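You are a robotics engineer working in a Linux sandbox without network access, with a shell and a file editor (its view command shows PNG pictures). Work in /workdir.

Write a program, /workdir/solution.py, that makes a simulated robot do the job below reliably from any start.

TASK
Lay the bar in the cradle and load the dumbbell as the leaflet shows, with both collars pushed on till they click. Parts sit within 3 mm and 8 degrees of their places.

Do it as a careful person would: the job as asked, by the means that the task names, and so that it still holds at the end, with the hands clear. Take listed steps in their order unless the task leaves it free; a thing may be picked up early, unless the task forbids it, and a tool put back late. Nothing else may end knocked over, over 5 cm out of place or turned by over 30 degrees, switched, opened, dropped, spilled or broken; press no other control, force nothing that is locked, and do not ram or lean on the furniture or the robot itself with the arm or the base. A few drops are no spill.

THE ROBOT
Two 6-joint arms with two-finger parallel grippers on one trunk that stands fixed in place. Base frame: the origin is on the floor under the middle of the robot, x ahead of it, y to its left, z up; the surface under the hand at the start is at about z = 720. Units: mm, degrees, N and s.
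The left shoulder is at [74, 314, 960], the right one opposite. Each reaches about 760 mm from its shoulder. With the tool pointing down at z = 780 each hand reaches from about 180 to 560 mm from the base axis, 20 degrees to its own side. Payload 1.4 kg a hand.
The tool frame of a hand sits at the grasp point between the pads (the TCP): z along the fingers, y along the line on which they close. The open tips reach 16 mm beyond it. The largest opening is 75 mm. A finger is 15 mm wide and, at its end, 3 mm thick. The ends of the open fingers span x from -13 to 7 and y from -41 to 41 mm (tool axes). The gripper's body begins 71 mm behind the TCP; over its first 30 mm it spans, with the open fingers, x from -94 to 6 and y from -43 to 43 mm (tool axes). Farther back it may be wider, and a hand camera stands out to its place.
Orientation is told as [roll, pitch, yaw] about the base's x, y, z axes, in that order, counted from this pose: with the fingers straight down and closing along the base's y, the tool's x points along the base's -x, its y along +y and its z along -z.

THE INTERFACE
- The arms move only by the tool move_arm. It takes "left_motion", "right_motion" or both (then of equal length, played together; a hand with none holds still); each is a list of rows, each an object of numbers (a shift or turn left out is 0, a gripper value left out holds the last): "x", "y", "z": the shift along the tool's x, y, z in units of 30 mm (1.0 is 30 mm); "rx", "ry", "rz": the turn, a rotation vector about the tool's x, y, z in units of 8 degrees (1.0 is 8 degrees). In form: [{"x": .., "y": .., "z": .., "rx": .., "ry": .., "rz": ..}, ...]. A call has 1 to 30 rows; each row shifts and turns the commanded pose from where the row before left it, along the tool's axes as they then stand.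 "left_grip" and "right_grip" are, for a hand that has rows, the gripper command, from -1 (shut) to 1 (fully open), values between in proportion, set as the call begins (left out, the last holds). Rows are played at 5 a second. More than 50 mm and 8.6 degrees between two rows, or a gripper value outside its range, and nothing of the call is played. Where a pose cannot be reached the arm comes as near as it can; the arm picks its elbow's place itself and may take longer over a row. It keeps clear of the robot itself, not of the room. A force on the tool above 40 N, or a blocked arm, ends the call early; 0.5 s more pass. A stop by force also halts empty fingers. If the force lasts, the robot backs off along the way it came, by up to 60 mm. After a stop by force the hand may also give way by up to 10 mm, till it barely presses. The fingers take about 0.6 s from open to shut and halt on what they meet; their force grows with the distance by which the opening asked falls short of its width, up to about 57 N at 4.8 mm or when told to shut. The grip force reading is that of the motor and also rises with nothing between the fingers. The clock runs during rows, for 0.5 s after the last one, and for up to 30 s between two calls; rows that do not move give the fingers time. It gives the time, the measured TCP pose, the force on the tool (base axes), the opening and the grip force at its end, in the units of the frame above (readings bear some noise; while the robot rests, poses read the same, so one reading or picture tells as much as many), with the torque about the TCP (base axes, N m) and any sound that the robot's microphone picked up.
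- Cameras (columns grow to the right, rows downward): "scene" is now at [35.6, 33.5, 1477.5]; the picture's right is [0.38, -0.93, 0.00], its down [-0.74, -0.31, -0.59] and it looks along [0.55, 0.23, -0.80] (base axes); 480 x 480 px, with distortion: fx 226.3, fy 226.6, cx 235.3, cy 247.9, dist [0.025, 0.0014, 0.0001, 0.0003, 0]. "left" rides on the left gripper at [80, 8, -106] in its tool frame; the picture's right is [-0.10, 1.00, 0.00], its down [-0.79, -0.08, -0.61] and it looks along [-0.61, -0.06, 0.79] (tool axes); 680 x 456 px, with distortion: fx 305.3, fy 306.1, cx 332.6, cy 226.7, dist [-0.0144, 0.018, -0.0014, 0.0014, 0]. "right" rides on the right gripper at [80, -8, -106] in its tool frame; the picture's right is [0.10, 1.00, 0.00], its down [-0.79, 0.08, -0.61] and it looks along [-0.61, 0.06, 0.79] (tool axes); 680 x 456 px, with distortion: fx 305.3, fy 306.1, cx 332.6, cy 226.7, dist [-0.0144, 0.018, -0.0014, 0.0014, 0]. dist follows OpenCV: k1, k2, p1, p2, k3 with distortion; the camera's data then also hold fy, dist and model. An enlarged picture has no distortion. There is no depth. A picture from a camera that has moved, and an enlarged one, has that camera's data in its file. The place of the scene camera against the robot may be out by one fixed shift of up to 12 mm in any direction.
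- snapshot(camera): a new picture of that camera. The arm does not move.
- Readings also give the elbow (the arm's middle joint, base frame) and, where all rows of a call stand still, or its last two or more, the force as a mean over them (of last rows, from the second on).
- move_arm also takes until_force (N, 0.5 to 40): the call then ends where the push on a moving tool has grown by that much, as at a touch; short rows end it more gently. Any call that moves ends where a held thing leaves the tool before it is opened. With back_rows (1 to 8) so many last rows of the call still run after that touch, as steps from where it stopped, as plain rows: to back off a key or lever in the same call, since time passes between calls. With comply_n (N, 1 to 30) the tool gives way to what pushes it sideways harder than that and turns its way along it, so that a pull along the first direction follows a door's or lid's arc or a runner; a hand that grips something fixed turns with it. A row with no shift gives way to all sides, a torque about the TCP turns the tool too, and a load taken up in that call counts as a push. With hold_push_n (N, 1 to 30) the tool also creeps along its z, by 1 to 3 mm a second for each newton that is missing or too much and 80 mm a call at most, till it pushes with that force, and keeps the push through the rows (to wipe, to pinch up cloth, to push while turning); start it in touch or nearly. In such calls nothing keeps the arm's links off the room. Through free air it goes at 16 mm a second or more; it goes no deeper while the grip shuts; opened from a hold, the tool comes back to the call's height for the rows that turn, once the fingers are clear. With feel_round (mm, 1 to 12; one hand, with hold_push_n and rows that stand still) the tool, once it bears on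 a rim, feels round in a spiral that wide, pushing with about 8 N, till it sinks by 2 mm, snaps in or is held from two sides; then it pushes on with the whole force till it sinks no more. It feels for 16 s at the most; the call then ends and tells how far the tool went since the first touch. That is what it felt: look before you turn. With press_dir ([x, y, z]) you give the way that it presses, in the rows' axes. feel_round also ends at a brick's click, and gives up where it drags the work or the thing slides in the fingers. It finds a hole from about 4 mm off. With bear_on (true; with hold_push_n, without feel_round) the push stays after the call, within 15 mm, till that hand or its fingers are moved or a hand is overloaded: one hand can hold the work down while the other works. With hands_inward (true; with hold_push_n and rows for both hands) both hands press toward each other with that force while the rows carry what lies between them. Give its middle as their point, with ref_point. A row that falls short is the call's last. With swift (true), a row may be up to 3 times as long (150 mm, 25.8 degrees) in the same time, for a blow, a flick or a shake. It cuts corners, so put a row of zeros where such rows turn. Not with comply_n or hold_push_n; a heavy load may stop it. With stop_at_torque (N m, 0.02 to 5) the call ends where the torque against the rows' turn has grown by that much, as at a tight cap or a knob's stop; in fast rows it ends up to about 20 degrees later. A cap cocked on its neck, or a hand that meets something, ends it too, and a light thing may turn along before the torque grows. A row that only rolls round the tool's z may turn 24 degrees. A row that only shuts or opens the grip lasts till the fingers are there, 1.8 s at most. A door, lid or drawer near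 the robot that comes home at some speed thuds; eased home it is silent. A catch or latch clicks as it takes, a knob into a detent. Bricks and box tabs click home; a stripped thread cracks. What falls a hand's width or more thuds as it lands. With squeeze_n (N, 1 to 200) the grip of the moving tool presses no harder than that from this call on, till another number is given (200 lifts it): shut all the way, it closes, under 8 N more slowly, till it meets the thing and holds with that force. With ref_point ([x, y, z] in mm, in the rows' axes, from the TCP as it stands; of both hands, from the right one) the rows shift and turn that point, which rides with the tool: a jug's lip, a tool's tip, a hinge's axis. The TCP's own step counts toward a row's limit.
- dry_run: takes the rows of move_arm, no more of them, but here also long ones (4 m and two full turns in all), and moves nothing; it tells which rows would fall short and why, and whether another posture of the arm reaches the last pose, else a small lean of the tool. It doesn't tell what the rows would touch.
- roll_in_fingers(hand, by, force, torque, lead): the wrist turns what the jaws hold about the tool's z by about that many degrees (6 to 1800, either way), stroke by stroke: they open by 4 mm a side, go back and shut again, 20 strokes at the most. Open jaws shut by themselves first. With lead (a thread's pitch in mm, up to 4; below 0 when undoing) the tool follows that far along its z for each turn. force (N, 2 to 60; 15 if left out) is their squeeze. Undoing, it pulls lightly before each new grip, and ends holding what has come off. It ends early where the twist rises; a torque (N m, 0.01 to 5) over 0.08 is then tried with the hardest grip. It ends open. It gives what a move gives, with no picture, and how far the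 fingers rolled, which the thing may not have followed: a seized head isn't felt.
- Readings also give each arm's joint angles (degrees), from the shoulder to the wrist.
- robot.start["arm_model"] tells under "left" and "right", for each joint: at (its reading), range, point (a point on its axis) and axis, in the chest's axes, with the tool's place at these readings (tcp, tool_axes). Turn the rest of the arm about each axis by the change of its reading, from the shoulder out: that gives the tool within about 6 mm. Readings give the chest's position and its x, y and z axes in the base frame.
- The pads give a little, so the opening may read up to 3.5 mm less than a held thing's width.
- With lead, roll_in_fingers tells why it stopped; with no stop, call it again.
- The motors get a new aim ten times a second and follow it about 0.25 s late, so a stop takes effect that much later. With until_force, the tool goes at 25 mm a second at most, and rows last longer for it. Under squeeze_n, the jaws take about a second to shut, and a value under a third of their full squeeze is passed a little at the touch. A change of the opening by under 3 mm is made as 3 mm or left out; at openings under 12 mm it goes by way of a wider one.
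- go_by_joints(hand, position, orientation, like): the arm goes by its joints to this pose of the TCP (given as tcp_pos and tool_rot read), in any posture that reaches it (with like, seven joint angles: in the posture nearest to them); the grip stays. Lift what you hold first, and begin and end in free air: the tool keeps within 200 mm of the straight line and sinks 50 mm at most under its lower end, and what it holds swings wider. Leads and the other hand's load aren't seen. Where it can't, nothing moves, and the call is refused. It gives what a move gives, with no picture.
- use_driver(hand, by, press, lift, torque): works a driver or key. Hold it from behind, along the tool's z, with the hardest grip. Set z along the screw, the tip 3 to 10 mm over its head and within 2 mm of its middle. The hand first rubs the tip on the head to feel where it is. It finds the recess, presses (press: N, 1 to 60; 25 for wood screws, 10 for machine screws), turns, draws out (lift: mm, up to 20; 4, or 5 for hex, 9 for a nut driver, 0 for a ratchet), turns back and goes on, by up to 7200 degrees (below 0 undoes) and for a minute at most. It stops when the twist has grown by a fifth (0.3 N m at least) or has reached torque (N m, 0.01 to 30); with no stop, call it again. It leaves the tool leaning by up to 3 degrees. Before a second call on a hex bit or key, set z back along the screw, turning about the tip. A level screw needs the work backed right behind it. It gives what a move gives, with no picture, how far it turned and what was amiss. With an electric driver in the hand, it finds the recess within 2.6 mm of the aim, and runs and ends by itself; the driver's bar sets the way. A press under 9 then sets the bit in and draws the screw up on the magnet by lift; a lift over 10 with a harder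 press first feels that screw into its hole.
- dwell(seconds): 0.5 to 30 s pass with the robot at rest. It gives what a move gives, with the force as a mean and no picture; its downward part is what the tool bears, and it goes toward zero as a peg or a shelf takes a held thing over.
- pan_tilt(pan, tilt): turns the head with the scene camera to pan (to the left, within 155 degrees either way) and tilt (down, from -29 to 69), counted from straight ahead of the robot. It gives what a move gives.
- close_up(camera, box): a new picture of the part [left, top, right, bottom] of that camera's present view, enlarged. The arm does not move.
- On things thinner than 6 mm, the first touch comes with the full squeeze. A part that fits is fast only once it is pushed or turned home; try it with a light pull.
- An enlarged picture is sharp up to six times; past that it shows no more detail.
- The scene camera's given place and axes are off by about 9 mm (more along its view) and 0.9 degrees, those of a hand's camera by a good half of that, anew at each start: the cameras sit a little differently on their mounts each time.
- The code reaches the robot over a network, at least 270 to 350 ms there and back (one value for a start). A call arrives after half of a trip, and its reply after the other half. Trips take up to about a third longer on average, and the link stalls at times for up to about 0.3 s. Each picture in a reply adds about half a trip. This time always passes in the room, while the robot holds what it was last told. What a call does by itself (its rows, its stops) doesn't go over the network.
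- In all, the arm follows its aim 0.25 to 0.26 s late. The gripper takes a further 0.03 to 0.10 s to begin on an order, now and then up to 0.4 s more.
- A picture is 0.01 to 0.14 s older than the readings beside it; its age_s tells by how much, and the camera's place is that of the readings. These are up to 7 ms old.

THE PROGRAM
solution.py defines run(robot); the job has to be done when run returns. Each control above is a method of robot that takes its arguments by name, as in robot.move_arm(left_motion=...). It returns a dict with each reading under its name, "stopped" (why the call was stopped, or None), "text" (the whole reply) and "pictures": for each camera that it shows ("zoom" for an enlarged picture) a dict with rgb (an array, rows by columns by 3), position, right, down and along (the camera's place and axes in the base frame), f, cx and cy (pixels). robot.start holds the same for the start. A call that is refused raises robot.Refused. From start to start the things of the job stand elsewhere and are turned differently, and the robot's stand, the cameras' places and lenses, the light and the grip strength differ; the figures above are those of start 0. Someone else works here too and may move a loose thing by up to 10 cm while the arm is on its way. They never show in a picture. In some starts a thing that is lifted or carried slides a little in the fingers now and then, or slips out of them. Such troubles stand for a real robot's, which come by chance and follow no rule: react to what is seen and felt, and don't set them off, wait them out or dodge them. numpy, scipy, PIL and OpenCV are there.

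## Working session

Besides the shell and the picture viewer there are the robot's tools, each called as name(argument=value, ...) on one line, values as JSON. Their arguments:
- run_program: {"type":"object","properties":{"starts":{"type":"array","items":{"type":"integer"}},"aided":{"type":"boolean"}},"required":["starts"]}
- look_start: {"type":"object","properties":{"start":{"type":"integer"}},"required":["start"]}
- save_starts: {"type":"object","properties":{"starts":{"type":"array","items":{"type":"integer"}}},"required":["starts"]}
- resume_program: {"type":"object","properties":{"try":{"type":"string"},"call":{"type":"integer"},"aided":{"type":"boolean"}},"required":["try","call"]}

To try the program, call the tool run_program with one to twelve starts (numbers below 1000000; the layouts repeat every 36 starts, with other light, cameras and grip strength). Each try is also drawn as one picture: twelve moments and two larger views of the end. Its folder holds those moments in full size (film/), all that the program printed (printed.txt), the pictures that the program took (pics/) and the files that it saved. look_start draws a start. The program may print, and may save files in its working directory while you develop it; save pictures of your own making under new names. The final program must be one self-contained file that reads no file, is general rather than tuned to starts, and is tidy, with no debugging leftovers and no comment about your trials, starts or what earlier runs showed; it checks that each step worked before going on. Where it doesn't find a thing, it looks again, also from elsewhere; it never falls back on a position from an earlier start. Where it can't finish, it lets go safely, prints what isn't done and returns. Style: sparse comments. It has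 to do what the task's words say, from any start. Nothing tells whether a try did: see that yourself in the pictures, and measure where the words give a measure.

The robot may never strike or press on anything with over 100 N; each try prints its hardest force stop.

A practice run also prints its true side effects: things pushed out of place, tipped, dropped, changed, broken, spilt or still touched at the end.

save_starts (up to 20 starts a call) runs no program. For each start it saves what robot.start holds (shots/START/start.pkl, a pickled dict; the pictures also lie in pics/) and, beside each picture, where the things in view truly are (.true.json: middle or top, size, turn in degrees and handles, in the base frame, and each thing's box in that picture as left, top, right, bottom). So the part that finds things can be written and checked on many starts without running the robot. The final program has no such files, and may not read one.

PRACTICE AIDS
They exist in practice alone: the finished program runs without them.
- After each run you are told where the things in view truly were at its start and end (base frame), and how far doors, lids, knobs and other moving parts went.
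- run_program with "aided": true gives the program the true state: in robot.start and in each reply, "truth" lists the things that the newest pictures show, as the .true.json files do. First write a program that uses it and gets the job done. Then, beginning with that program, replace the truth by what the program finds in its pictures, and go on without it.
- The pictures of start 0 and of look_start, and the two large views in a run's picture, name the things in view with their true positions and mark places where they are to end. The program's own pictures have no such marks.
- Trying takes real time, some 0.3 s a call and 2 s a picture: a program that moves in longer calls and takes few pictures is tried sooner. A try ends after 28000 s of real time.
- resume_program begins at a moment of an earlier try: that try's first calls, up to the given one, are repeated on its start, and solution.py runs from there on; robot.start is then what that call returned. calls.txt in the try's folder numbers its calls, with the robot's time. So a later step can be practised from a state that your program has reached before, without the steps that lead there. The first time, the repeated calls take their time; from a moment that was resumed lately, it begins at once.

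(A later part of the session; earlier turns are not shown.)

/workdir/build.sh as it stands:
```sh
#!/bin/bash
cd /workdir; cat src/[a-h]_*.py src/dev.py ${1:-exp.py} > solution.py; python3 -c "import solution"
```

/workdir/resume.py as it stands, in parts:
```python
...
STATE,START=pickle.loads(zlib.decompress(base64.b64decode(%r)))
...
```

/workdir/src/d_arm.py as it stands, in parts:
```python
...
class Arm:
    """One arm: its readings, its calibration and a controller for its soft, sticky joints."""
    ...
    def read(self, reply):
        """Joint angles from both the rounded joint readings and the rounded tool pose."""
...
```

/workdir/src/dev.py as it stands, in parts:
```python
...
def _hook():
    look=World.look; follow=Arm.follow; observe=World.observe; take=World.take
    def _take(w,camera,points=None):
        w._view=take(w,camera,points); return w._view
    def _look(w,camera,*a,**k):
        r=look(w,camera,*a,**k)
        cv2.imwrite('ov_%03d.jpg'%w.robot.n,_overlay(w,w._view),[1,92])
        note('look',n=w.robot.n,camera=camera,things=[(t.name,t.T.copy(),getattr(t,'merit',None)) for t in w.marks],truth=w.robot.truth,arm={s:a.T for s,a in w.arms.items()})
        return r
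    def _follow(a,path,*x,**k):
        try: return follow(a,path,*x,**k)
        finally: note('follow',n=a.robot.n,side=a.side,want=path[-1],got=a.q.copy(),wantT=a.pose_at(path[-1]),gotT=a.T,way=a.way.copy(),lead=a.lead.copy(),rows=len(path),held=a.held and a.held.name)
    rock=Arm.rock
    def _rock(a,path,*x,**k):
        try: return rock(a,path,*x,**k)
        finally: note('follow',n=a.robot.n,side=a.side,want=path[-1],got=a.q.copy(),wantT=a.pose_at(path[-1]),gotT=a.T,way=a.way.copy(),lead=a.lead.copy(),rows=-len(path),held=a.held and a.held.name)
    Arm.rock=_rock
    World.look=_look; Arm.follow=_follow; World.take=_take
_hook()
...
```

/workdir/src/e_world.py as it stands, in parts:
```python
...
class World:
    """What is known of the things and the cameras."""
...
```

```bash
cd /workdir && cat src/f_plan.py; cat src/g_job.py
```

```text
# ---------------------------------------------------------------- planning

class Hold:
    """How a round thing lies in the hand: its centre and its axis in the tool frame."""

    def __init__(self, at, along, width=0.0, cost=0.0):
        self.at, self.along, self.width, self.cost = np.array(at, float), unit(along), width, cost

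    def hand(self, centre, axis, roll):
        """The tool pose for the thing's centre and axis, rolled about the axis from fingers down."""
        def frame(first, down):
            side = unit(np.cross(first, down if abs(first @ down) < 0.95 else EX))
            return np.c_[first, side, np.cross(first, side)]
        R = about(axis, roll) @ frame(axis, -EZ) @ frame(self.along, EZ).T
        return pose(centre - R @ self.at, R)


def holds(kind):
    if kind is BAR:
        alongs = [(pitch, about(EY, pitch) @ EX) for pitch in (0, 15, -15, 30, -30, 40)]
        return [Hold([-3, 0, 4] + s * along, along, 2 * GRIP, abs(pitch) / 8 + abs(s) / 2)
                for pitch, along in alongs for s in range(-24, 25, 8)]
    if kind is COLLAR:
        return [Hold([-4.5, 0, 9], about(EY, 35) @ -EX, 2 * kind.radius, 2), Hold([-2, 0, 8], EX, 2 * kind.radius)]
    spots = [(-2, 40, 0), (12, 39, 2), (22, 35, 5)] if kind is BLUE else [(-2, 32, 0), (12, 31, 2), (23, 16, 5)]
    return [Hold([x, 0, z], EY, 2 * kind.half, cost) for x, z, cost in spots]


def seat(kind):
    """How far from the bar's middle a part's centre belongs."""
    order = [BLUE, YELLOW, COLLAR]
    return SHOULDER + sum(2 * k.half for k in order[:order.index(kind)]) + kind.half


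class Planner:
    """Reach and clearance of one arm among the things as they now lie."""

    def __init__(self, world, arm):
        self.world, self.arm, self.solve = world, arm, arm.solver()
        self.bodies = [(t, inv(t.T), apply(t.T, t.kind.shape.few)) for t in world.things if t.holder is not arm]

    def strain(self, *poses, care=0.2):
        """A cost that grows near the joints' ends and with a stretched elbow, which makes the hand unsteady."""
        worst = 0.0
        for q in map(self.solve, poses):
            margin = self.arm.chain.margin(q)
            if margin < 3:
                return np.inf
            stretch = max(0.0, 85 - np.degrees(q[2]))
            worst = max(worst, max(0.0, 25 - margin) ** 2 / 25 + care * (stretch / 15) ** 2)
        return worst

    def clearance(self, T, opening, but=(), carried=None):
        """The least distance of the hand, and of what it carries, from the table and the things."""
        shapes = [(self.arm.shape(opening), T)]
        if carried:
            shapes.append((carried.kind.shape, T @ carried.block.value))
        # Behind the fingers, the hand stays over the low clutter that is not modelled.
        body = shapes[0][0].few[shapes[0][0].few[:, 2] < -60]
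        least = apply(T, body)[:, 2].min() - TABLE - 30
        for shape, at in shapes:
            points = apply(at, shape.few)
            least = min(least, points[:, 2].min() - TABLE + 3)
            for thing, into, others in self.bodies:
                if thing not in but:
                    near = apply(into, points)
                    near = near[np.linalg.norm(near, axis=1) < thing.kind.shape.radius + 45]
                    if len(near):
                        least = min(least, thing.kind.shape.distance(near).min(),
                                    shape.distance(apply(inv(at), others)).min())
        return least

    def placement(self, kind, hold, end, check=False):
        """The best cost, axis sign and roll with which a thing so held can go to its place."""
        cradle = self.world.cradle.T
        middle, axis = apply(cradle, SEAT_HEIGHT * EZ), cradle[:3, 1]
        if kind is BAR:
            centres = [middle, middle + 30 * EZ]
            fingers = apply(inv(cradle) @ hold.hand(middle, axis, 0), self.arm.shape(hold.width).few)
            if CRADLE.shape.distance(fingers).min() < 3:
                return np.inf, 0, 0
        else:
            centres = [middle + axis * end * y for y in (seat(kind) - 3, BAR_END + kind.half + 15)]
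        options = []
        for sign in (-end,) if kind is COLLAR else (1, -1):
            for roll in range(-60, 61, 5):
                poses = [hold.hand(centre, sign * axis, roll) for centre in centres]
                cost = self.strain(*poses, care=1) + ((-sign * roll - 25) / 20) ** 2
                if cost < np.inf and apply(poses[0], self.arm.shape(hold.width).few)[:, 2].min() > TABLE + 45:
                    options.append((cost, sign, roll, poses))
        best, mounted = (np.inf, 0, 0), [t for t in self.world.things if t.end is not None]
        for cost, sign, roll, poses in sorted(options, key=lambda o: o[0]):
            if cost >= best[0]:
                break
            if check:
                cost += max(0.0, 8 - min(self.clearance(T, hold.width + 6, mounted) for T in poses)) ** 2 / 8
            best = min(best, (cost, sign, roll))
        return best

    def grasp(self, thing, end):
        """The best cost, hold, axis sign and roll for taking a thing to an end of the bar."""
        options = []
        for hold in holds(thing.kind):
            placing = self.placement(thing.kind, hold, end)[0]
            for sign in (1, -1) if placing < np.inf else ():
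                for roll in range(-75, 76, 5):
                    T = hold.hand(thing.centre, sign * thing.axis, roll)
                    cost = self.strain(T, shifted(T, 45 * EZ), T @ pose(-50 * EZ))
                    cost += hold.cost + placing + (roll / (30 if thing.kind in (BLUE, YELLOW) else 15)) ** 2
                    options.append((cost, hold, sign, roll, T))
        best = (np.inf, None, 0, 0)
        for cost, hold, sign, roll, T in sorted(options, key=lambda o: o[0]):
            if cost >= best[0]:
                break
            room = min(self.clearance(T @ pose(-back * EZ), hold.width + 10, [thing]) for back in (0, 25, 50))
            cost += max(0.0, 9 - room) ** 2 / 3
            if room > -2 and cost < best[0]:
                best = (cost, hold, sign, roll)
        return best

    def route(self, goal):
        """Joint angles, one set a row, of a free way to a pose."""
        arm = self.arm
        ends = [(arm.T, arm.q), (goal, arm.joints_for(goal))]
        rooms = [self.clearance(T, arm.opening, carried=arm.held) for T, _ in ends]

        def raised(T, q, height):
            inward = unit((arm.chain.point[0] - T[:3, 3]) * [1, 1, 0])
            for back in (0, 15, 30, 60):
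                over = self.solve(shifted(T, max(0, height - T[2, 3]) * EZ + back * inward))
                if arm.chain.margin(over) > 3:
                    return over
            return q

        best = (-np.inf, None)
        for height in range(int(min(T[2, 3] for T, _ in ends)), 1030, 25):
            stops = [arm.q, raised(*ends[0], height), raised(*ends[1], height), ends[1][1]]
            path = []
            for a, b in zip(stops, stops[1:]):
                n = int(max(gap(arm.chain.fk(a), arm.chain.fk(b))[0] / 22, abs(b - a).max() / 0.085) + 0.9)
                path += [a + (b - a) * (k + 1) / n for k in range(n)]
            spare = 0.0
            for T in map(arm.pose_at, path):
                wanted = min(22, *(room - 3 + 0.2 * gap(T, E)[0] for room, (E, _) in zip(rooms, ends)))
                spare = min(spare, self.clearance(T, arm.opening, carried=arm.held) - wanted)
                if spare < best[0]:
                    break
            if spare > best[0] + 1:
                best = (spare, path or stops[-1:])
            if spare > -3:
                break
        if best[0] < -18:
            raise Trouble(f"there is no free way for the {arm.side} arm")
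        return best[1]


# ---------------------------------------------------------------- the job

WORK_AREA = ((230, 700), (-340, 660))


class Job:
    def __init__(self, robot):
        self.robot = robot
        self.world = World(robot)
        self.left, self.right = self.world.arms.values()
        self.calibrated = set()

    # ---- moving and looking

    def travel(self, arm, T, opening=None):
        arm.follow(Planner(self.world, arm).route(T), opening)

    def park(self, arm):
        T = pose([170, 540 * arm.sign, 1000], hand_rot(50 * arm.sign, 0))
        if gap(arm.T, T)[0] > 50:
            self.travel(arm, T)

    def survey(self):
        world = self.world
        self.robot.pan_tilt(pan=10, tilt=56)
        world.take("scene")
        view = world.take("scene", box([260, 800], [-340, 620], [TABLE]))
        world.search(view, world.leaflet, ((500, 830), (-50, 400)))
        for thing in [world.bar, *world.marks]:
            if not thing.known:
                world.search(view, thing, WORK_AREA)

    def calibrate(self, arm):
        """Learn how the arm's readings and its camera are off, from views of the things."""
        world = self.world
        if arm in self.calibrated:
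            return
        plates = [t.centre for t in world.parts[BLUE if arm is self.left else YELLOW] if t.known]
        middle = np.mean([world.cradle.centre, world.cradle.centre, *plates], axis=0) * [1, 1, 0] + (TABLE + 30) * EZ
        heading = np.degrees(np.arctan2(*(middle - arm.chain.point[0])[1::-1]))
        for turn, distance in ((0, 200), (25 * arm.sign, 150)):
            poses = [pose(middle, hand_rot(heading / 2 + turn, lean)) @ pose(-distance * EZ) for lean in range(30, 66, 5)]
            self.travel(arm, min(poses, key=Planner(world, arm).strain), OPEN)
            view = world.take(arm.side)
            world.observe_fingers(view)
            world.register(view)
            for thing in world.marks:
                if thing.known:
                    world.observe(view, thing)
        self.calibrated.add(arm)

    def sight(self, arm, thing, play=5.0):
        """Whether the hand's camera finds a thing at or near its believed place."""
        world = self.world
        thing.loosen(0.3, [0.4, 0, 0.4])
        if world.bar.end is not None:
            world.bar.loosen([0.4, 0.4, 0], [0, 0, 0.3])
        return world.look(arm.side, thing, play) or world.observe(world.whole[arm.side], thing, 12)

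    def find(self, arm, thing):
        world = self.world
        if self.sight(arm, thing):
            return True
        view, area = world.whole[arm.side], [(c - 125, c + 125) for c in thing.centre[:2]]
        if any(world.search(view, thing, area, fallen) and world.observe(view, thing) for fallen in (False, True)):
            print("found", thing.name, self.offset(thing), thing.axis)
            return False
        thing.known = False
        raise Trouble(f"the {thing.name} is not where it was")

    def watch(self, arm):
        if not self.sight(arm, arm.held):
            raise Trouble(f"the {arm.held.name} is not seen in the hand")

    def pick(self, arm, thing, end):
        world = self.world

        def grasp(back=0):
            return hold.hand(thing.centre, sign * thing.axis, roll) @ pose(-back * EZ)
        for back in (80, 50, 50):
            _, hold, sign, roll = Planner(world, arm).grasp(thing, end)
            if hold is None:
                raise Trouble(f"the {thing.name} cannot be gripped")
            self.travel(arm, grasp(back), OPEN)
            if self.find(arm, thing) and back == 50:
                break
        arm.slide(grasp(30), 4, opening=hold.width + 14)
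        arm.settle(grasp(30), grasp(48), 3)
        arm.slide(grasp(), 5)
        self.sight(arm, thing)
        arm.settle(grasp(), grasp(16), 1.6)
        arm.grip(0)
        print(thing.name, "opening", arm.opening)
        if abs(arm.opening + 1 - hold.width) > 3.5:
            raise Trouble(f"the fingers missed the {thing.name}")
        thing.pass_to(arm, spread(1, [2, 0, 2]))
        thing.hold, thing.in_slot = hold, False
        arm.held, arm.bears = thing, thing.kind.weight
        for other in world.things:
            if other.in_slot:
                other.loosen([1, 1, 0], [0, 0, 0.7])
        arm.slide(shifted(arm.T, 45 * EZ), 6)
        self.watch(arm)

    # ---- putting things in place

    def frame(self):
        """The pose of the bar in its seat."""
        world = self.world
        return world.cradle.T @ pose(SEAT_HEIGHT * EZ) if world.bar.end is None else world.bar.T

    def offset(self, thing):
        return apply(inv(self.frame()), thing.centre)

    def carrier(self, arm, end):
        """Gives the tool pose that has the held thing at a place, told from the seated bar's middle."""
        thing = arm.held
        cost, sign, roll = Planner(self.world, arm).placement(thing.kind, thing.hold, end, check=True)
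        if cost == np.inf:
            raise Trouble(f"the {arm.side} arm cannot bring the {thing.name} to its place")
        print("lean", -sign * roll, round(cost, 1))

        def at(x=0.0, y=0.0, z=0.0):
            held, frame = thing.block.value, self.frame()
            now = Hold(held[:3, 3], held[:3, 1] * np.sign(held[:3, 1] @ thing.hold.along))
            return now.hand(apply(frame, [x, y * (end or 1), z]), sign * frame[:3, 1], roll)
        return at

    def line_up(self, arm, at, place, run_up, within):
        """Look and correct till the held thing is at a place."""
        for _ in range(3):
            arm.settle(at(*place), at(*np.add(place, run_up)), within)
            self.watch(arm)
            if arm.miss(at(*place)) < 1.3 * within:
                break

    def release(self, arm):
        thing = arm.held
        arm.push, arm.bears, arm.way = np.zeros(3), 0, np.zeros(6)
        arm.follow([arm.q], free=False)
        thing.pass_to(None, spread(0.5, [1, 0, 1]))
        arm.held = None
        arm.grip(thing.hold.width + (6 if thing.kind in (BLUE, YELLOW) else 12))
        arm.slide(arm.T @ pose(-50 * EZ), 6)

    def lay_bar(self, arm):
        world, bar = self.world, self.world.bar
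        at = self.carrier(arm, 0)
        self.travel(arm, at(z=50))
        self.watch(arm)
        for along in (0, 0, 1, -1, 2, -2, 0):
            self.line_up(arm, at, (0, along, 22), (0, 0, 18), 1.1)
            before = self.offset(bar)
            arm.slide(at(0, along, 4), 3, free=False)
            print("peck", along, before, self.offset(bar), bar.axis)
            if self.offset(bar)[2] < 9:
                break
        else:
            raise Trouble("the bar does not go into the cradle")
        arm.bears -= 1
        arm.slide(at(z=-1), 2, free=False)
        self.watch(arm)
        self.release(arm)
        self.sight(arm, bar)
        print("bar", self.offset(bar))
        if norm(self.offset(bar)) > 4:
            raise Trouble("the bar does not lie in the cradle")
        bar.put(self.frame(), spread([0.6, 0.6, 0.3], [0.1, 0.01, 0.6]), world.cradle.rates())
        bar.end = 0

    def thread(self, arm, end):
        world, thing = self.world, arm.held
        kind, at = thing.kind, self.carrier(arm, end)
        mouth, inward = BAR_END + kind.half, -end * world.bar.axis

        def depth():
            return end * self.offset(thing)[1]
        self.travel(arm, at(0, mouth + 8, kind.radius + 25))
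        self.watch(arm)
        arm.slide(at(0, mouth + 8), 6)
        planner = Planner(world, arm)
        run_up = max(((0, 18, 0), (0, 12, 12), (0, 4, 18)), key=lambda r: min(
            8, planner.clearance(at(0, mouth + 3 + r[1], r[2]), arm.opening, [world.bar], thing)))
        for attempt in range(8):
            if attempt % 2:
                turns = np.linspace(0, 6 * np.pi, 26)
                spiral = (2 + turns / 3) * [np.sin(turns), np.cos(turns)]
                path = [arm.joints_for(at(x, mouth - 14, z)) for x, z in [*spiral.T, (0, 0)]]
            else:
                self.line_up(arm, at, (0, mouth + 3, 0), run_up, 1.4)
                path = arm.line(at(0, mouth - 14), 3)
            before = self.offset(thing)
            arm.follow(path, free=False)
            felt = self.offset(thing)
            self.watch(arm)
            print(thing.name, before, felt, self.offset(thing), mouth - 14)
            if depth() < mouth - 7:
                break
        else:
            arm.slide(at(0, mouth + 7), 6)
            raise Trouble(f"the {thing.name} does not go onto the sleeve")
        goal = seat(kind) + (12 if kind is YELLOW else 0)
        arm.heard = ""
        for force in (0.5, 2, 4, 6, 8, 11, 14, 18, 22) if kind is COLLAR else (0.5, 2, 4, 6):
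            arm.push = force * inward
            arm.slide(at(0, goal), 3, free=False)
            print("   ", force, self.offset(thing), "click" in arm.heard)
            if "click" in arm.heard if kind is COLLAR else depth() < goal + 1.5:
                break
        self.watch(arm)
        print(thing.name, self.offset(thing), goal)
        self.release(arm)
        thing.end = end
        self.sight(arm, thing)
        print(thing.name, self.offset(thing))
        if kind is YELLOW:
            self.push_home(arm, thing)

    def push_home(self, arm, thing):
        """Push a part along the sleeve, with one finger on either side of it."""
        world, end = self.world, thing.end
        fork = Hold([7, 0, 8], EX, 36)
        _, sign, roll = Planner(world, arm).placement(COLLAR, fork, end, check=True)

        def at(y, z=0.0):
            return fork.hand(apply(self.frame(), [0, end * y, z]), sign * world.bar.axis, roll)
        face = end * self.offset(thing)[1] + thing.kind.half
        self.travel(arm, at(face + 10, 60), fork.width)
        self.sight(arm, thing)
        arm.slide(at(face + 8, 25), 6)
        arm.settle(at(face + 8, 25), at(face + 8, 43), 2.5)
        arm.slide(at(face + 6), 5)
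        for force in (1, 3):
            arm.push = -end * force * world.bar.axis
            arm.slide(at(seat(thing.kind) + thing.kind.half), 3, free=False)
            print("   fork", apply(inv(self.frame()) @ arm.T, fork.at))
        arm.push = np.zeros(3)
        arm.slide(at(face + 6), 5, free=False)
        arm.slide(at(face + 8, 45), 6)
        self.sight(arm, thing, 8)
        print(thing.name, self.offset(thing))

    def recover(self, arm):
        thing = arm.held
        arm.push = np.zeros(3)
        if thing:
            arm.grip(0)
        if thing and arm.opening < thing.hold.width - 5:
            thing.pass_to(None, spread(5, 5))
            arm.held, arm.bears = None, 0
        if not arm.held:
            arm.grip(max(arm.opening + 12, 30))
        arm.slide(shifted(arm.T, 40 * EZ), 6, opening=None if arm.held else OPEN)
        if thing and not arm.held:
            try:
                self.find(arm, thing)
            except Trouble as trouble:
                print(trouble)

    def run(self):
        world = self.world
        for arm in (self.left, self.right):
            arm.take_command()
            self.park(arm)
        self.survey()
        for kind, end, arm in ((BAR, 0, self.left), (BLUE, -1, self.left), (BLUE, 1, self.left), (YELLOW, 1, self.left),
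                               (YELLOW, -1, self.right), (COLLAR, -1, self.right), (COLLAR, 1, self.left)):
            self.park(self.right if arm is self.left else self.left)
            self.calibrate(arm)
            loose = [t for t in world.marks if t.kind is kind and t.end is None]
            for attempt in range(3):
                try:
                    if not all(t.known for t in loose):
                        self.park(arm)
                        self.survey()
                    if not arm.held:
                        self.pick(arm, max((t for t in loose if t.known), key=lambda t: end * t.centre[1]), end)
                    self.thread(arm, end) if end else self.lay_bar(arm)
                    break
                except Trouble as trouble:
                    print(self.robot.n, trouble)
                    if kind is COLLAR and arm.held and arm.opening > 30:
                        return
                    self.recover(arm)
            else:
                return
        self.park(self.left)
```

```bash
cd /workdir && python3 - <<'E'
s=open('src/dev.py').read()
i=s.index("    rock=Arm.rock"); j=s.index("    World.look=_look")
open('src/dev.py','w').write(s[:i]+s[j:])
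E
cat exp.py; cat ed.py; cat resume.py; cat show.py; ./build.sh && echo built
cat > o.sh <<'E'
#!/bin/bash
# o.sh RUN [START]
for d in /workdir/runs/$1_start${2:-*}; do echo "== $(basename $d)"; sed -e 's/  */ /g; s/\[ /[/g; s/ \]/]/g' $d/out.txt; done
E
chmod +x o.sh; ls runs | tail -5; cat t10.py
```

```text
def main(robot):
    Job(robot).run()
run=devrun(main)
def sub(f,a,b,cnt=1):
    s=open(f).read(); assert a in s,(f,a); open(f,'w').write(s.replace(a,b,cnt))
def between(f,a,b,new):
    s=open(f).read(); i=s.index(a); j=s.index(b,i) if b else len(s); open(f,'w').write(s[:i]+new+s[j:])
import sys,base64,zlib,subprocess; from ld import *
log=pickle.load(open(rundir(sys.argv[1],sys.argv[2])+'/log.pkl','rb')); st=[e[2]['state'] for e in log if e[0]=='note' and e[1]=='state' and e[2]['n']==int(sys.argv[3])][0]
open('tmp/res.py','w').write('''import base64,zlib
STATE,START=pickle.loads(zlib.decompress(base64.b64decode(%r)))
def resumed(robot):
    LOG[0]=('start',{},pickle.loads(pickle.dumps(START)))
    for c,p in START['pictures'].items(): p['rgb']=np.zeros((480,480,3) if c=='scene' else (456,680,3),np.uint8)
    robot.start=START; job=Job(robot); load_state(job.world,STATE); return job
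'''%base64.b64encode(zlib.compress(pickle.dumps((st,log[0][2]))))+open(sys.argv[4]).read())
subprocess.run(['./build.sh','tmp/res.py'])
import sys; from ld import *; import solution as S
log,pics=load(sys.argv[1],sys.argv[2]); lo,hi=(int(sys.argv[3]),int(sys.argv[4])) if len(sys.argv)>3 else (0,9999)
what=sys.argv[5] if len(sys.argv)>5 else 'fl'
from t10 import truthworld
C=truthworld(int(sys.argv[2])%36).cradle.centre+[0,0,S.SEAT_HEIGHT]
n=0
for e in log[1:]:
    if e[0]!='note':
        n+=1; last=e
        if lo<=n<=hi:
            if e[2].get('stopped'): print(n,'STOP',e[2]['stopped'])
            x=[l for l in e[2].get('text','').split('\n') if any(w in l.lower() for w in ('sound','click','thud','heard'))]
            if x: print(n,x)
        continue
    k=e[2]
    if not lo<=n<=hi: continue
    if e[1]=='follow' and 'f' in what:
        print(n,k['side'][0],k['rows'],'to',k['wantT'][:3,3].round(),'err',(k['gotT']-k['wantT'])[:3,3].round(1),np.degrees(k['got']-k['want']).round(1),*(('F',np.round(last[2][k['side']+'_force']),last[2][k['side']+'_opening']) if 'F' in what else ()))
    if e[1]=='look' and 'l' in what:
        out=[]; Ci=S.inv(k['things'][0][1])
        for x in k['truth'] or []:
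            c=np.array(x['centre'])-C
            m=[(S.apply(Ci,t[1][:3,3])-[0,0,S.SEAT_HEIGHT]-c,t) for t in k['things'] if t[0]!='bar rest' and t[0].split()[0] in x['name'] and 'rope' not in x['name'] and 'rest' not in x['name']]
            if m:
                d,t=min(m,key=lambda a:S.norm(a[0]))
                if S.norm(t[1][:3,3]-k['arm'].get(k['camera'],np.eye(4))[:3,3])<(135 if t[0]=='bar' else 62): out.append(f"{t[0][:3]}{c.round(1)} e{d.round(1)}")
        print(n,'LOOK',' '.join(f"{t[0][:3]}{t[2]*100:.0f}" for t in k['things'][:-1] if t[2] is not None),'|',' '.join(out))
built
020_start4
021_start4
022_start11
022_start4
022_start7
import sys,time; from ld import *; import solution as S
def truthworld(s):
    st=pickle.load(open(f'shots/{s}/start.pkl','rb')); r=Fake([(0,0,st)]); w=S.World(r)
    tr=json.load(open(f'shots/{s}/pics/000_scene.true.json'))['things']
    Z=w.filter.rows(); C=S.spread(1,1)
    def put(t,x,yaw,z=None): t.put(S.pose([*x['centre'][:2],z or x['centre'][2]],S.about(S.EZ,yaw)),C,Z)
    for k,n in ((S.BLUE,'blue weight'),(S.YELLOW,'yellow weight'),(S.COLLAR,'red collar')):
        for t,x in zip(w.parts[k],sorted([x for x in tr if n in x['name']],key=lambda x:-x['centre'][1])): put(t,x,x['yaw'])
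    x=[x for x in tr if x['name']=='dumbbell bar'][0]; put(w.bar,x,x['yaw']+90)
    x=[x for x in tr if x['name']=='bar rest'][0]; put(w.bar_rest,x,x['yaw']+90,720)
    c=np.round((np.array(x['centre'][:2])-[0,40])/50)*50+[170,40]
    c={24:(620,140),33:(570,240),35:(620,90)}.get(s,c)
    put(w.cradle,{'centre':c},0,720)
    return w
if __name__=='__main__':
  for s in range(36):
    w=truthworld(s); t0=time.time(); P={k[0]:S.Planner(w,a) for k,a in w.arms.items()}
    pass
    B,Y,C=[w.parts[k] for k in (S.BLUE,S.YELLOW,S.COLLAR)]
    out=[]
    for a,t,e in (('l',w.bar,0),('l',B[1],-1),('l',B[0],1),('l',Y[0],1),('r',Y[1],-1),('l',C[0],1),('r',C[1],-1)):
        t.known=True
        p=S.Planner(w,P[a].arm); c,h,sg,ro=p.grasp(t,e); t.known=False
        out.append((f'{c:4.1f}' + (f' {h.at.round()} {h.along} {ro}' if t.kind is S.BAR else f' {h.at[0]:.0f}')) if h else '     -      ')
    print(s,w.cradle.centre[:2],' '.join(out),round(time.time()-t0,1))
```

run_program(starts=[11,4,7], aided=true)

```text
start 11: the program ran to its end; ended at 425 s after 179 calls; force stops 1, the hardest at 46 N; side effects: none; picture: runs/023_start11/film.png
truly, at the start (base frame, mm): dumbbell bar middle [373.0, 143.0, 741.0], turned -85.0 degrees; blue weight plate middle [437.0, 362.0, 778.0], turned -6.0 degrees; yellow weight plate middle [299.0, -49.0, 767.0], turned 177.0 degrees; blue weight plate middle [430.0, 303.0, 778.0], turned -6.0 degrees; yellow weight plate middle [296.0, -109.0, 767.0], turned 177.0 degrees; red collar middle [445.0, 422.0, 752.0], turned -6.0 degrees; red collar middle [287.0, -169.0, 752.0], turned -3.0 degrees; plate rest middle [293.0, -109.0, 732.0], turned -93.0 degrees; plate rest middle [441.0, 362.0, 735.0], turned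 -96.0 degrees; orange wound rope middle [401.0, -350.0, 736.0], turned -92.0 degrees; bar rest middle [300.0, 90.0, 737.0], turned -90.0 degrees; white rope tray middle [324.0, -495.0, 745.0], turned -90.0 degrees
truly, at the end (base frame, mm): dumbbell bar middle [469.0, 91.0, 788.0], turned -90.0 degrees; blue weight plate middle [469.0, 164.0, 787.0], turned 1.0 degrees; yellow weight plate middle [469.0, 177.0, 787.0], turned 1.0 degrees; blue weight plate middle [470.0, 17.0, 787.0], turned 0.0 degrees; yellow weight plate middle [470.0, -6.0, 787.0], turned -8.0 degrees; red collar middle [445.0, 422.0, 752.0], turned -6.0 degrees; red collar middle [287.0, -168.0, 752.0], turned -3.0 degrees; bar rest middle [300.0, 90.0, 737.0], turned -90.0 degrees; plate rest middle [293.0, -109.0, 732.0], turned -93.0 degrees; leaflet middle [700.0, 211.0, 853.0], turned -94.0 degrees; orange wound rope middle [401.0, -350.0, 736.0], turned -92.0 degrees; plate rest middle [441.0, 362.0, 735.0], turned -96.0 degrees

start 4: the program ran to its end; ended at 716 s after 276 calls; force stops 0; side effects: db collar1 is still touched; picture: runs/023_start4/film.png
truly, at the start (base frame, mm): dumbbell bar middle [534.0, 206.0, 741.0], turned 103.0 degrees; blue weight plate middle [460.0, 435.0, 778.0], turned 8.0 degrees; yellow weight plate middle [520.0, 7.0, 767.0], turned -168.0 degrees; blue weight plate middle [468.0, 376.0, 778.0], turned 8.0 degrees; yellow weight plate middle [532.0, -52.0, 767.0], turned -168.0 degrees; red collar middle [453.0, 495.0, 752.0], turned 8.0 degrees; red collar middle [539.0, -111.0, 752.0], turned 12.0 degrees; plate rest middle [529.0, -52.0, 732.0], turned -78.0 degrees; plate rest middle [464.0, 436.0, 735.0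], turned -82.0 degrees; orange wound rope middle [551.0, -250.0, 736.0], turned -92.0 degrees; white rope tray middle [474.0, -395.0, 745.0], turned -90.0 degrees; bar rest middle [450.0, 190.0, 737.0], turned -90.0 degrees
truly, at the end (base frame, mm): dumbbell bar middle [619.0, 191.0, 788.0], turned 90.0 degrees; blue weight plate middle [620.0, 264.0, 787.0], turned 0.0 degrees; yellow weight plate middle [620.0, 277.0, 787.0], turned 0.0 degrees; blue weight plate middle [619.0, 118.0, 787.0], turned -1.0 degrees; yellow weight plate middle [619.0, 105.0, 787.0], turned -1.0 degrees; red collar middle [453.0, 495.0, 752.0], turned 8.0 degrees; red collar middle [619.0, 87.0, 788.0], turned -2.0 degrees; plate rest middle [529.0, -54.0, 732.0], turned -78.0 degrees; bar rest middle [450.0, 190.0, 737.0], turned -90.0 degrees; leaflet middle [823.0, 307.0, 853.0], turned -101.0 degrees; orange wound rope middle [551.0, -250.0, 736.0], turned -92.0 degrees; plate rest middle [464.0, 436.0, 735.0], turned -82.0 degrees; leaflet middle [918.0, -260.0, 853.0], turned -90.0 degrees

start 7: the program ran to its end; ended at 374 s after 154 calls; force stops 0; side effects: none; picture: runs/023_start7/film.png
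truly, at the start (base frame, mm): dumbbell bar middle [416.0, 212.0, 741.0], turned -142.0 degrees; blue weight plate middle [290.0, 409.0, 778.0], turned -7.0 degrees; yellow weight plate middle [290.0, -84.0, 767.0], turned -141.0 degrees; blue weight plate middle [282.0, 349.0, 778.0], turned -7.0 degrees; yellow weight plate middle [328.0, -130.0, 767.0], turned -141.0 degrees; red collar middle [299.0, 468.0, 752.0], turned -7.0 degrees; red collar middle [361.0, -180.0, 752.0], turned 39.0 degrees; plate rest middle [325.0, -132.0, 732.0], turned -51.0 degrees; plate rest middle [294.0, 408.0, 735.0], turned -97.0 degrees; orange wound rope middle [401.0, -300.0, 736.0], turned -92.0 degrees; bar rest middle [300.0, 140.0, 737.0], turned -90.0 degrees; white rope tray middle [324.0, -445.0, 745.0], turned -90.0 degrees; white rope tray middle [520.0, -445.0, 745.0], turned -90.0 degrees
truly, at the end (base frame, mm): dumbbell bar middle [469.0, 140.0, 788.0], turned 90.0 degrees; blue weight plate middle [469.0, 214.0, 787.0], turned 0.0 degrees; yellow weight plate middle [469.0, 226.0, 787.0], turned 0.0 degrees; blue weight plate middle [469.0, 67.0, 787.0], turned -3.0 degrees; yellow weight plate middle [469.0, 44.0, 787.0], turned 1.0 degrees; red collar middle [299.0, 469.0, 752.0], turned -7.0 degrees; red collar middle [361.0, -180.0, 752.0], turned 39.0 degrees; bar rest middle [300.0, 140.0, 737.0], turned -90.0 degrees; plate rest middle [325.0, -132.0, 732.0], turned -51.0 degrees; leaflet middle [682.0, 203.0, 853.0], turned -86.0 degrees; plate rest middle [294.0, 409.0, 735.0], turned -97.0 degrees; orange wound rope middle [401.0, -300.0, 736.0], turned -92.0 degrees
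solution.py:134: RuntimeWarning: invalid value encountered in scalar divide
  reach = complex(np.hypot(dx, dy), w[2]) - l3 * last / abs(last) - self.shoulder
solution.py:139: RuntimeWarning: invalid value encountered in scalar divide
  upper = reach / (l1 + l2 * bend)
```

```bash
cd /workdir && ./o.sh 023
```

```text
== 023_start11
21 bar opening 27.4
23 lean 25 0.0
36 peck 0 [-0.6 0.3 21.3] [0. 0. 4.9] [-0. 1. 0.01]
42 bar [-0.66 -0.4 -0.53]
50 blue plate opening 13.9
52 lean 35 0.7
63 blue plate [0.3 -127.8 -0.5] [-0.5 -122.1 0.2] [0.7 -123.7 0.6] 112.0
65 blue plate [0.7 -123.7 0.6] [-0.2 -108.5 -2.3] [1. -108.5 -0.4] 112.0
66 0.5 [1.5 -72.5 0.3] False
67 blue plate [0.9 -72.7 -0.5] 73.0
71 blue plate [1.1 -72.6 -1.4]
79 blue plate opening 13.9
81 lean 25 0.0
91 blue plate [-0.8 128.7 0.5] [0.7 114.7 -0.9] [1.1 114.7 -1.] 112.0
92 0.5 [2. 72.8 -0.4] False
93 blue plate [2.3 72.5 -0.7] 73.0
97 blue plate [1.2 73. -2.6]
105 yellow plate opening 10.9
107 lean 25 0.0
117 yellow plate [-0.7 127.5 -0.1] [0.7 110.9 -0.3] [0.8 110.6 -0.1] 110.5
118 0.5 [0. 94.4 0.1] False
119 yellow plate [-0. 94. 0.3] 97.5
123 yellow plate [-0.2 94.1 -0.4]
129 fork [1.6 91.2 1.1]
130 fork [1.1 89.9 0.9]
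133 yellow plate [0.7 86.4 -1.9]
148 yellow plate opening 10.9
150 lean 30 0.1
158 yellow plate [-0.2 -127.4 -0.7] [0.8 -112.4 0.5] [0.9 -111.6 0.2] 110.5
159 0.5 [0.6 -95.7 0.2] False
160 yellow plate [0.7 -95.5 0.2] 97.5
164 yellow plate [1.8 -97.3 -1.6]
171 171 the right arm stopped in row 8 (right hand): the force on the tool passed its limit at 46 N (the readings are from after the stop); the commanded pose is now the measured one
175 175 the yellow plate cannot be gripped
177 177 the yellow plate cannot be gripped
== 023_start4
23 bar opening 27.4
25 lean 35 0.3
30 peck 0 [0.5 -0.4 22.3] [-0.2 0.2 2.5] [0.01 1. 0.01]
36 bar [-0.43 0.52 0.02]
47 blue plate opening 13.8
49 lean 40 3.2
63 blue plate [-0. -129.3 0.7] [-0.9 -124.3 1.8] [-1.4 -125.5 1.7] 112.0
65 blue plate [-1.4 -125.5 1.7] [-6.6 -124.5 -1.9] [-6.3 -125.6 0.4] 112.0
70 blue plate [0.2 -128. -1.1] [-1.5 -124.3 -0.5] [-2.1 -125.7 -0.5] 112.0
72 blue plate [-2.1 -125.7 -0.5] [-5.2 -125.8 -2.7] [-8.6 -125.8 2.] 112.0
79 blue plate [0.7 -128.4 -0.5] [1.4 -122.5 -0.] [0.9 -123.6 0.1] 112.0
81 blue plate [0.9 -123.6 0.1] [0.2 -110.7 -3.5] [1.2 -109.7 -1.1] 112.0
82 0.5 [1.8 -71.9 1.3] False
83 blue plate [1.3 -72.5 -0.7] 73.0
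87 blue plate [1.2 -72.9 -1.2]
98 blue plate opening 13.8
100 lean 35 0.6
109 blue plate [0.4 129.5 -1.2] [-0.6 123.1 -1.] [0.1 124.4 -1.1] 112.0
111 blue plate [0.1 124.4 -1.1] [-0.2 109.9 -3.2] [1.7 107.4 -1.5] 112.0
112 0.5 [1.3 72.3 -0.1] False
113 blue plate [1.9 73.4 -0.3] 73.0
117 blue plate [0.5 73.6 -1.]
129 yellow plate opening 10.8
131 lean 35 0.3
142 yellow plate [0.5 126.8 0.1] [0.6 111.6 0.1] [0.6 111. 0.3] 110.5
143 0.5 [0.1 93.1 0.4] False
144 yellow plate [0.2 93.4 0.] 97.5
148 yellow plate [0.4 94.1 -0.9]
153 fork [-1.6 90.8 -1.1]
154 fork [-2.5 88.4 -2.2]
157 yellow plate [1.8 88.2 -3.3]
175 yellow plate opening 10.8
177 lean 60 10.7
189 yellow plate [-0.4 -126. 0.5] [4.1 -121.3 -0.6] [4.6 -121.9 -0.6] 110.5
191 yellow plate [4.6 -121.9 -0.6] [6.3 -119.9 0.1] [6. -119.4 -0.2] 110.5
195 yellow plate [-0.6 -127.5 0.3] [4.2 -120.7 -0.3] [4.2 -121.1 -0.3] 110.5
197 yellow plate [4.2 -121.1 -0.3] [5.7 -117.4 -0.1] [5.1 -116.9 -0.5] 110.5
198 0.5 [4.5 -114.1 -0.9] False
199 2 [4.2 -112.2 -1.1] False
200 4 [3.9 -110.6 -1.3] False
201 201 the right arm stopped in row 8 (right hand): the arm was blocked (hand on something outside); the commanded pose is now the measured one
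203 lean 60 11.3
216 yellow plate [-0.1 -125.7 0.2] [4.1 -119.1 -0.2] [3.9 -120.4 -0.4] 110.5
218 yellow plate [3.9 -120.4 -0.4] [4.7 -120.9 -0.1] [3.7 -120.6 0.] 110.5
222 yellow plate [-0. -126.2 -0.6] [3.6 -119.8 -0.2] [3.5 -120.3 -0.1] 110.5
224 yellow plate [3.5 -120.3 -0.1] [4.3 -117.7 0.1] [4. -117.4 0.1] 110.5
225 0.5 [3.6 -115.1 -0.3] False
226 2 [3.6 -113. -0.6] False
227 4 [3.3 -111.5 1.4] False
228 6 [2.1 -110. -1.3] False
229 yellow plate [3.8 -115.6 -0.4] 97.5
233 yellow plate [7. -115.6 -1.9]
240 fork [1.3 -89.2 4.8]
241 fork [0.8 -88.6 4.6]
244 yellow plate [5.9 -90.6 -8.8]
253 collar opening 43.0
255 lean 30 13.4
268 collar [0.1 -132.4 -0.1] [0.4 -126.6 -1.3] [0.6 -127.3 -1.4] 116.0
270 collar [0.6 -127.3 -1.4] [0.9 -118. -1.7] [-0.2 -115.7 -1.7] 116.0
271 0.5 [-1.1 -101.4 -1.1] False
272 2 [-0.3 -101.6 1.2] False
273 4 [-0.2 -101.9 1.3] False
274 6 [-0.1 -101.7 1.3] False
275 8 [0.1 -102.3 1.4] False
276 276 the right arm stopped in row 5 (right hand): the arm was blocked; the commanded pose is now the measured one
== 023_start7
19 bar opening 27.4
21 lean 25 0.0
28 peck 0 [0.2 -0.6 22.9] [-0. 0.5 3.7] [-0.01 1. 0.01]
34 bar [-0.78 0.54 -0.47]
42 blue plate opening 13.9
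44 lean 30 0.1
53 blue plate [1.1 -129. 0.5] [1.3 -123.1 1.] [0.8 -124.7 1.2] 112.0
55 blue plate [0.8 -124.7 1.2] [0.2 -110.6 -2.1] [0.9 -109.7 -0.4] 112.0
56 0.5 [1.4 -72.9 0.6] False
57 blue plate [0.8 -72.9 -0.5] 73.0
61 blue plate [0.4 -73.1 -1.3]
69 blue plate opening 13.9
71 lean 25 0.0
80 blue plate [-0.1 130.2 0.7] [0.3 114.4 0.1] [0.6 114.5 0.1] 112.0
81 0.5 [0.3 72.7 -0.2] False
82 blue plate [0.3 72.8 -0.3] 73.0
86 blue plate [-0.5 73.4 -0.5]
96 yellow plate opening 10.9
98 lean 25 0.0
107 yellow plate [-0.7 127.9 0.7] [-1. 111. 0.2] [-1. 110.9 -0.] 110.5
108 0.5 [-0.7 94.4 0.2] False
109 yellow plate [-0.6 94.2 0.4] 97.5
113 yellow plate [-0.8 94.8 0.2]
118 fork [-0.1 91.2 -0.4]
119 fork [0.7 89.8 0.6]
122 yellow plate [0.7 86.5 -1.1]
136 yellow plate opening 10.9
138 lean 35 0.3
148 yellow plate [-0.3 -128. -0.] [0.4 -111.2 0.5] [0.3 -111.2 0.2] 110.5
149 0.5 [0.2 -94.9 0.2] False
150 yellow plate [0.4 -95. 0.3] 97.5
154 yellow plate [0. -95.3 -0.7]
154 ValueError('cannot convert float NaN to integer') [('run', 1438), ('thread', 1377), ('push_home', 1388), ('travel', 1176), ('route', 1144)]
```

```bash
cd /workdir && python3 show.py 023 11 160 176 flF; python3 show.py 023 4 262 280 flF; ls runs/023_start11 | head -20; sed -n 165,175p runs/023_start11/calls.txt | cut -c1-200
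```

```text
160 LOOK cra79 blu92 blu86 yel97 bar96 | bar[-1.  0.  0.] e[-0.2 -0.6 -0.7] blu[ -1. -73.  -1.] e[ 0.1  0.5 -1. ] yel[ -2. -96.   0.] e[ 1.  -0.  -0.4]
161 r 1 to [450.  -1. 814.] err [ 0.4 -1.2 -0.3] [-0.1  0.  -0.   0.1 -0.  -0.1] F [-1. -2. -2.] 10.9
163 r 9 to [425.  -5. 856.] err [-0.7 -0.1 -1.9] [-0.1  0.3 -0.2  0.4 -0.3  0.2] F [ 6.  6. -1.] 17.0
164 LOOK cra83 blu100 blu81 yel200 bar93 | bar[-1.  1.  0.] e[-0.2 -1.2 -0.7]
165 r 22 to [461. -25. 851.] err [-0.1 -1.8  0.6] [-0.2 -0.3  0.4 -0.3 -0.1 -0.2] F [-1.  1.  3.] 35.8
166 LOOK cra87 blu92 yel100 bar91 | 
167 r 6 to [461. -22. 816.] err [-1.3 -3.1  5.4] [ 0.5 -0.9  0.7 -0.2  1.9 -0.1] F [-9. -8.  9.] 35.7
168 r 10 to [461. -22. 816.] err [5.6 6.5 8.4] [-0.1  0.1 -0.7 -1.6 -0.7  0.3] F [-4. -3.  6.] 35.7
169 r 10 to [461. -22. 816.] err [-0.8  1.1  5.4] [ 0.4 -0.9  0.1  0.5  0.9 -0.1] F [-9. -6. 10.] 35.7
170 r 10 to [461. -22. 816.] err [-0.4  2.1  4.3] [ 0.3 -1.  -0.4  1.6  0.1 -0.2] F [-13.  -5.  14.] 35.5
171 STOP stopped in row 8 (right hand): the force on the tool passed its limit at 46 N (the readings are from after the stop); the commanded pose is now the measured one
171 r 6 to [461. -20. 791.] err [-2.1  0.8 30.1] [ 1.9 -4.2  1.5  0.1  5.3  0.2] F [-7. -2.  2.] 35.7
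173 r 7 to [460. -19. 867.] err [ 0.6  3.  -6.1] [-0.2  0.8 -0.8  0.9 -1.4  0.2] F [-0.  0. -4.] 74.6
174 r 17 to [388.  -8. 863.] err [ 2.5  5.6 -0.6] [-0.5  0.7 -1.1  0.  -2.  -0. ] F [ 1.  0. -4.] 74.6
175 LOOK cra78 blu94 blu96 yel196 bar84 | 
262 LOOK cra91 blu100 yel0 col91 | yel[  0. -85.  -1.] e[ 3.4 -3.  -7. ] col[   3. -132.    3.] e[ 0.3  0.2 -1.8]
263 r 11 to [618.  48. 792.] err [1.5 0.3 0.5] [ 0.   0.6 -1.4  1.   0.2 -0.1] F [-12.  -8.   1.] 43.0
264 r 11 to [618.  48. 792.] err [1.  0.3 1.9] [ 0.  -0.2  0.3 -0.5  0.1 -0. ] F [-11.  -8.   1.] 43.0
265 r 11 to [618.  48. 792.] err [0.1 0.6 0.4] [ 0.   0.  -0.  -0.1 -0.1  0.1] F [-12.  -8.   1.] 43.0
266 LOOK cra96 blu100 yel23 col90 | yel[  0. -85.  -1.] e[ 3.4 -3.  -7. ] col[   0. -133.    1.] e[ 0.7  0.5 -1.9]
267 r 6 to [618.  65. 792.] err [  0.4 -10.4  -1. ] [-0.6 -0.3  0.1  1.7  0.9  0.1] F [-13. -11.   2.] 43.0
268 LOOK cra100 blu100 col85 | yel[  0. -85.  -1.] e[ 3.4 -3.  -7. ] col[   0. -128.    0.] e[ 1.2  0.5 -2.2]
269 r 27 to [618.  65. 792.] err [ 0.9 -1.9 -1.7] [-0.2  0.   0.3 -0.3 -0.2  0. ] F [-10.  -5.   2.] 43.0
270 LOOK cra91 blu94 yel28 col86 | bar[-1.  1.  0.] e[ 1.3 -1.2 -0.9] blu[ -1. -72.  -1.] e[ 1.  -0.2 -1.3] yel[ -1. -85.  -1.] e[ 4.4 -3.  -7. ] col[  -1. -116.    0.] e[ 1.4  0.2 -2.5]
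271 r 5 to [618.  79. 792.] err [-1.   0.6 -1.1] [ 0.   0.5 -1.   0.9 -0.2  0. ] F [-12. -10.   2.] 43.0
272 r 1 to [618.  79. 792.] err [-0.2  0.4  1.2] [-0.   0.3 -0.9  0.8 -0.2  0.1] F [ 6.  1. -4.] 43.0
273 r 1 to [618.  79. 792.] err [-0.1  0.2  1.3] [ 0.   0.1 -0.7  0.6 -0.   0.2] F [10.  1. -4.] 43.0
274 r 1 to [618.  79. 792.] err [-0.1  0.4  1.3] [ 0.  -0.1 -0.1  0.2 -0.   0.1] F [ 3. -5. -4.] 43.0
275 r 1 to [618.  79. 792.] err [ 0.1 -0.2  1.5] [-0.  -0.2  0.1  0.  -0.   0.1] F [10. -2. -4.] 43.0
276 STOP stopped in row 5 (right hand): the arm was blocked; the commanded pose is now the measured one
276 r 2 to [618.  79. 792.] err [ 2.9 -7.  -1.9] [-0.5  0.1  0.1  0.3  0.6  0. ] F [ 4.  3. -0.] 43.0
calls.txt
film
film.png
log.pkl
out.txt
ov_013.jpg
ov_015.jpg
ov_018.jpg
ov_023.jpg
ov_025.jpg
ov_029.jpg
ov_033.jpg
ov_035.jpg
ov_038.jpg
ov_042.jpg
ov_044.jpg
ov_046.jpg
ov_049.jpg
ov_052.jpg
ov_054.jpg
165 389.0 s move_arm
166 389.3 s snapshot
167 392.3 s move_arm
168 395.8 s move_arm
169 399.2 s move_arm
170 402.6 s move_arm
171 404.9 s move_arm
172 406.7 s move_arm
173 409.5 s move_arm
174 414.7 s move_arm
175 415.0 s snapshot
```

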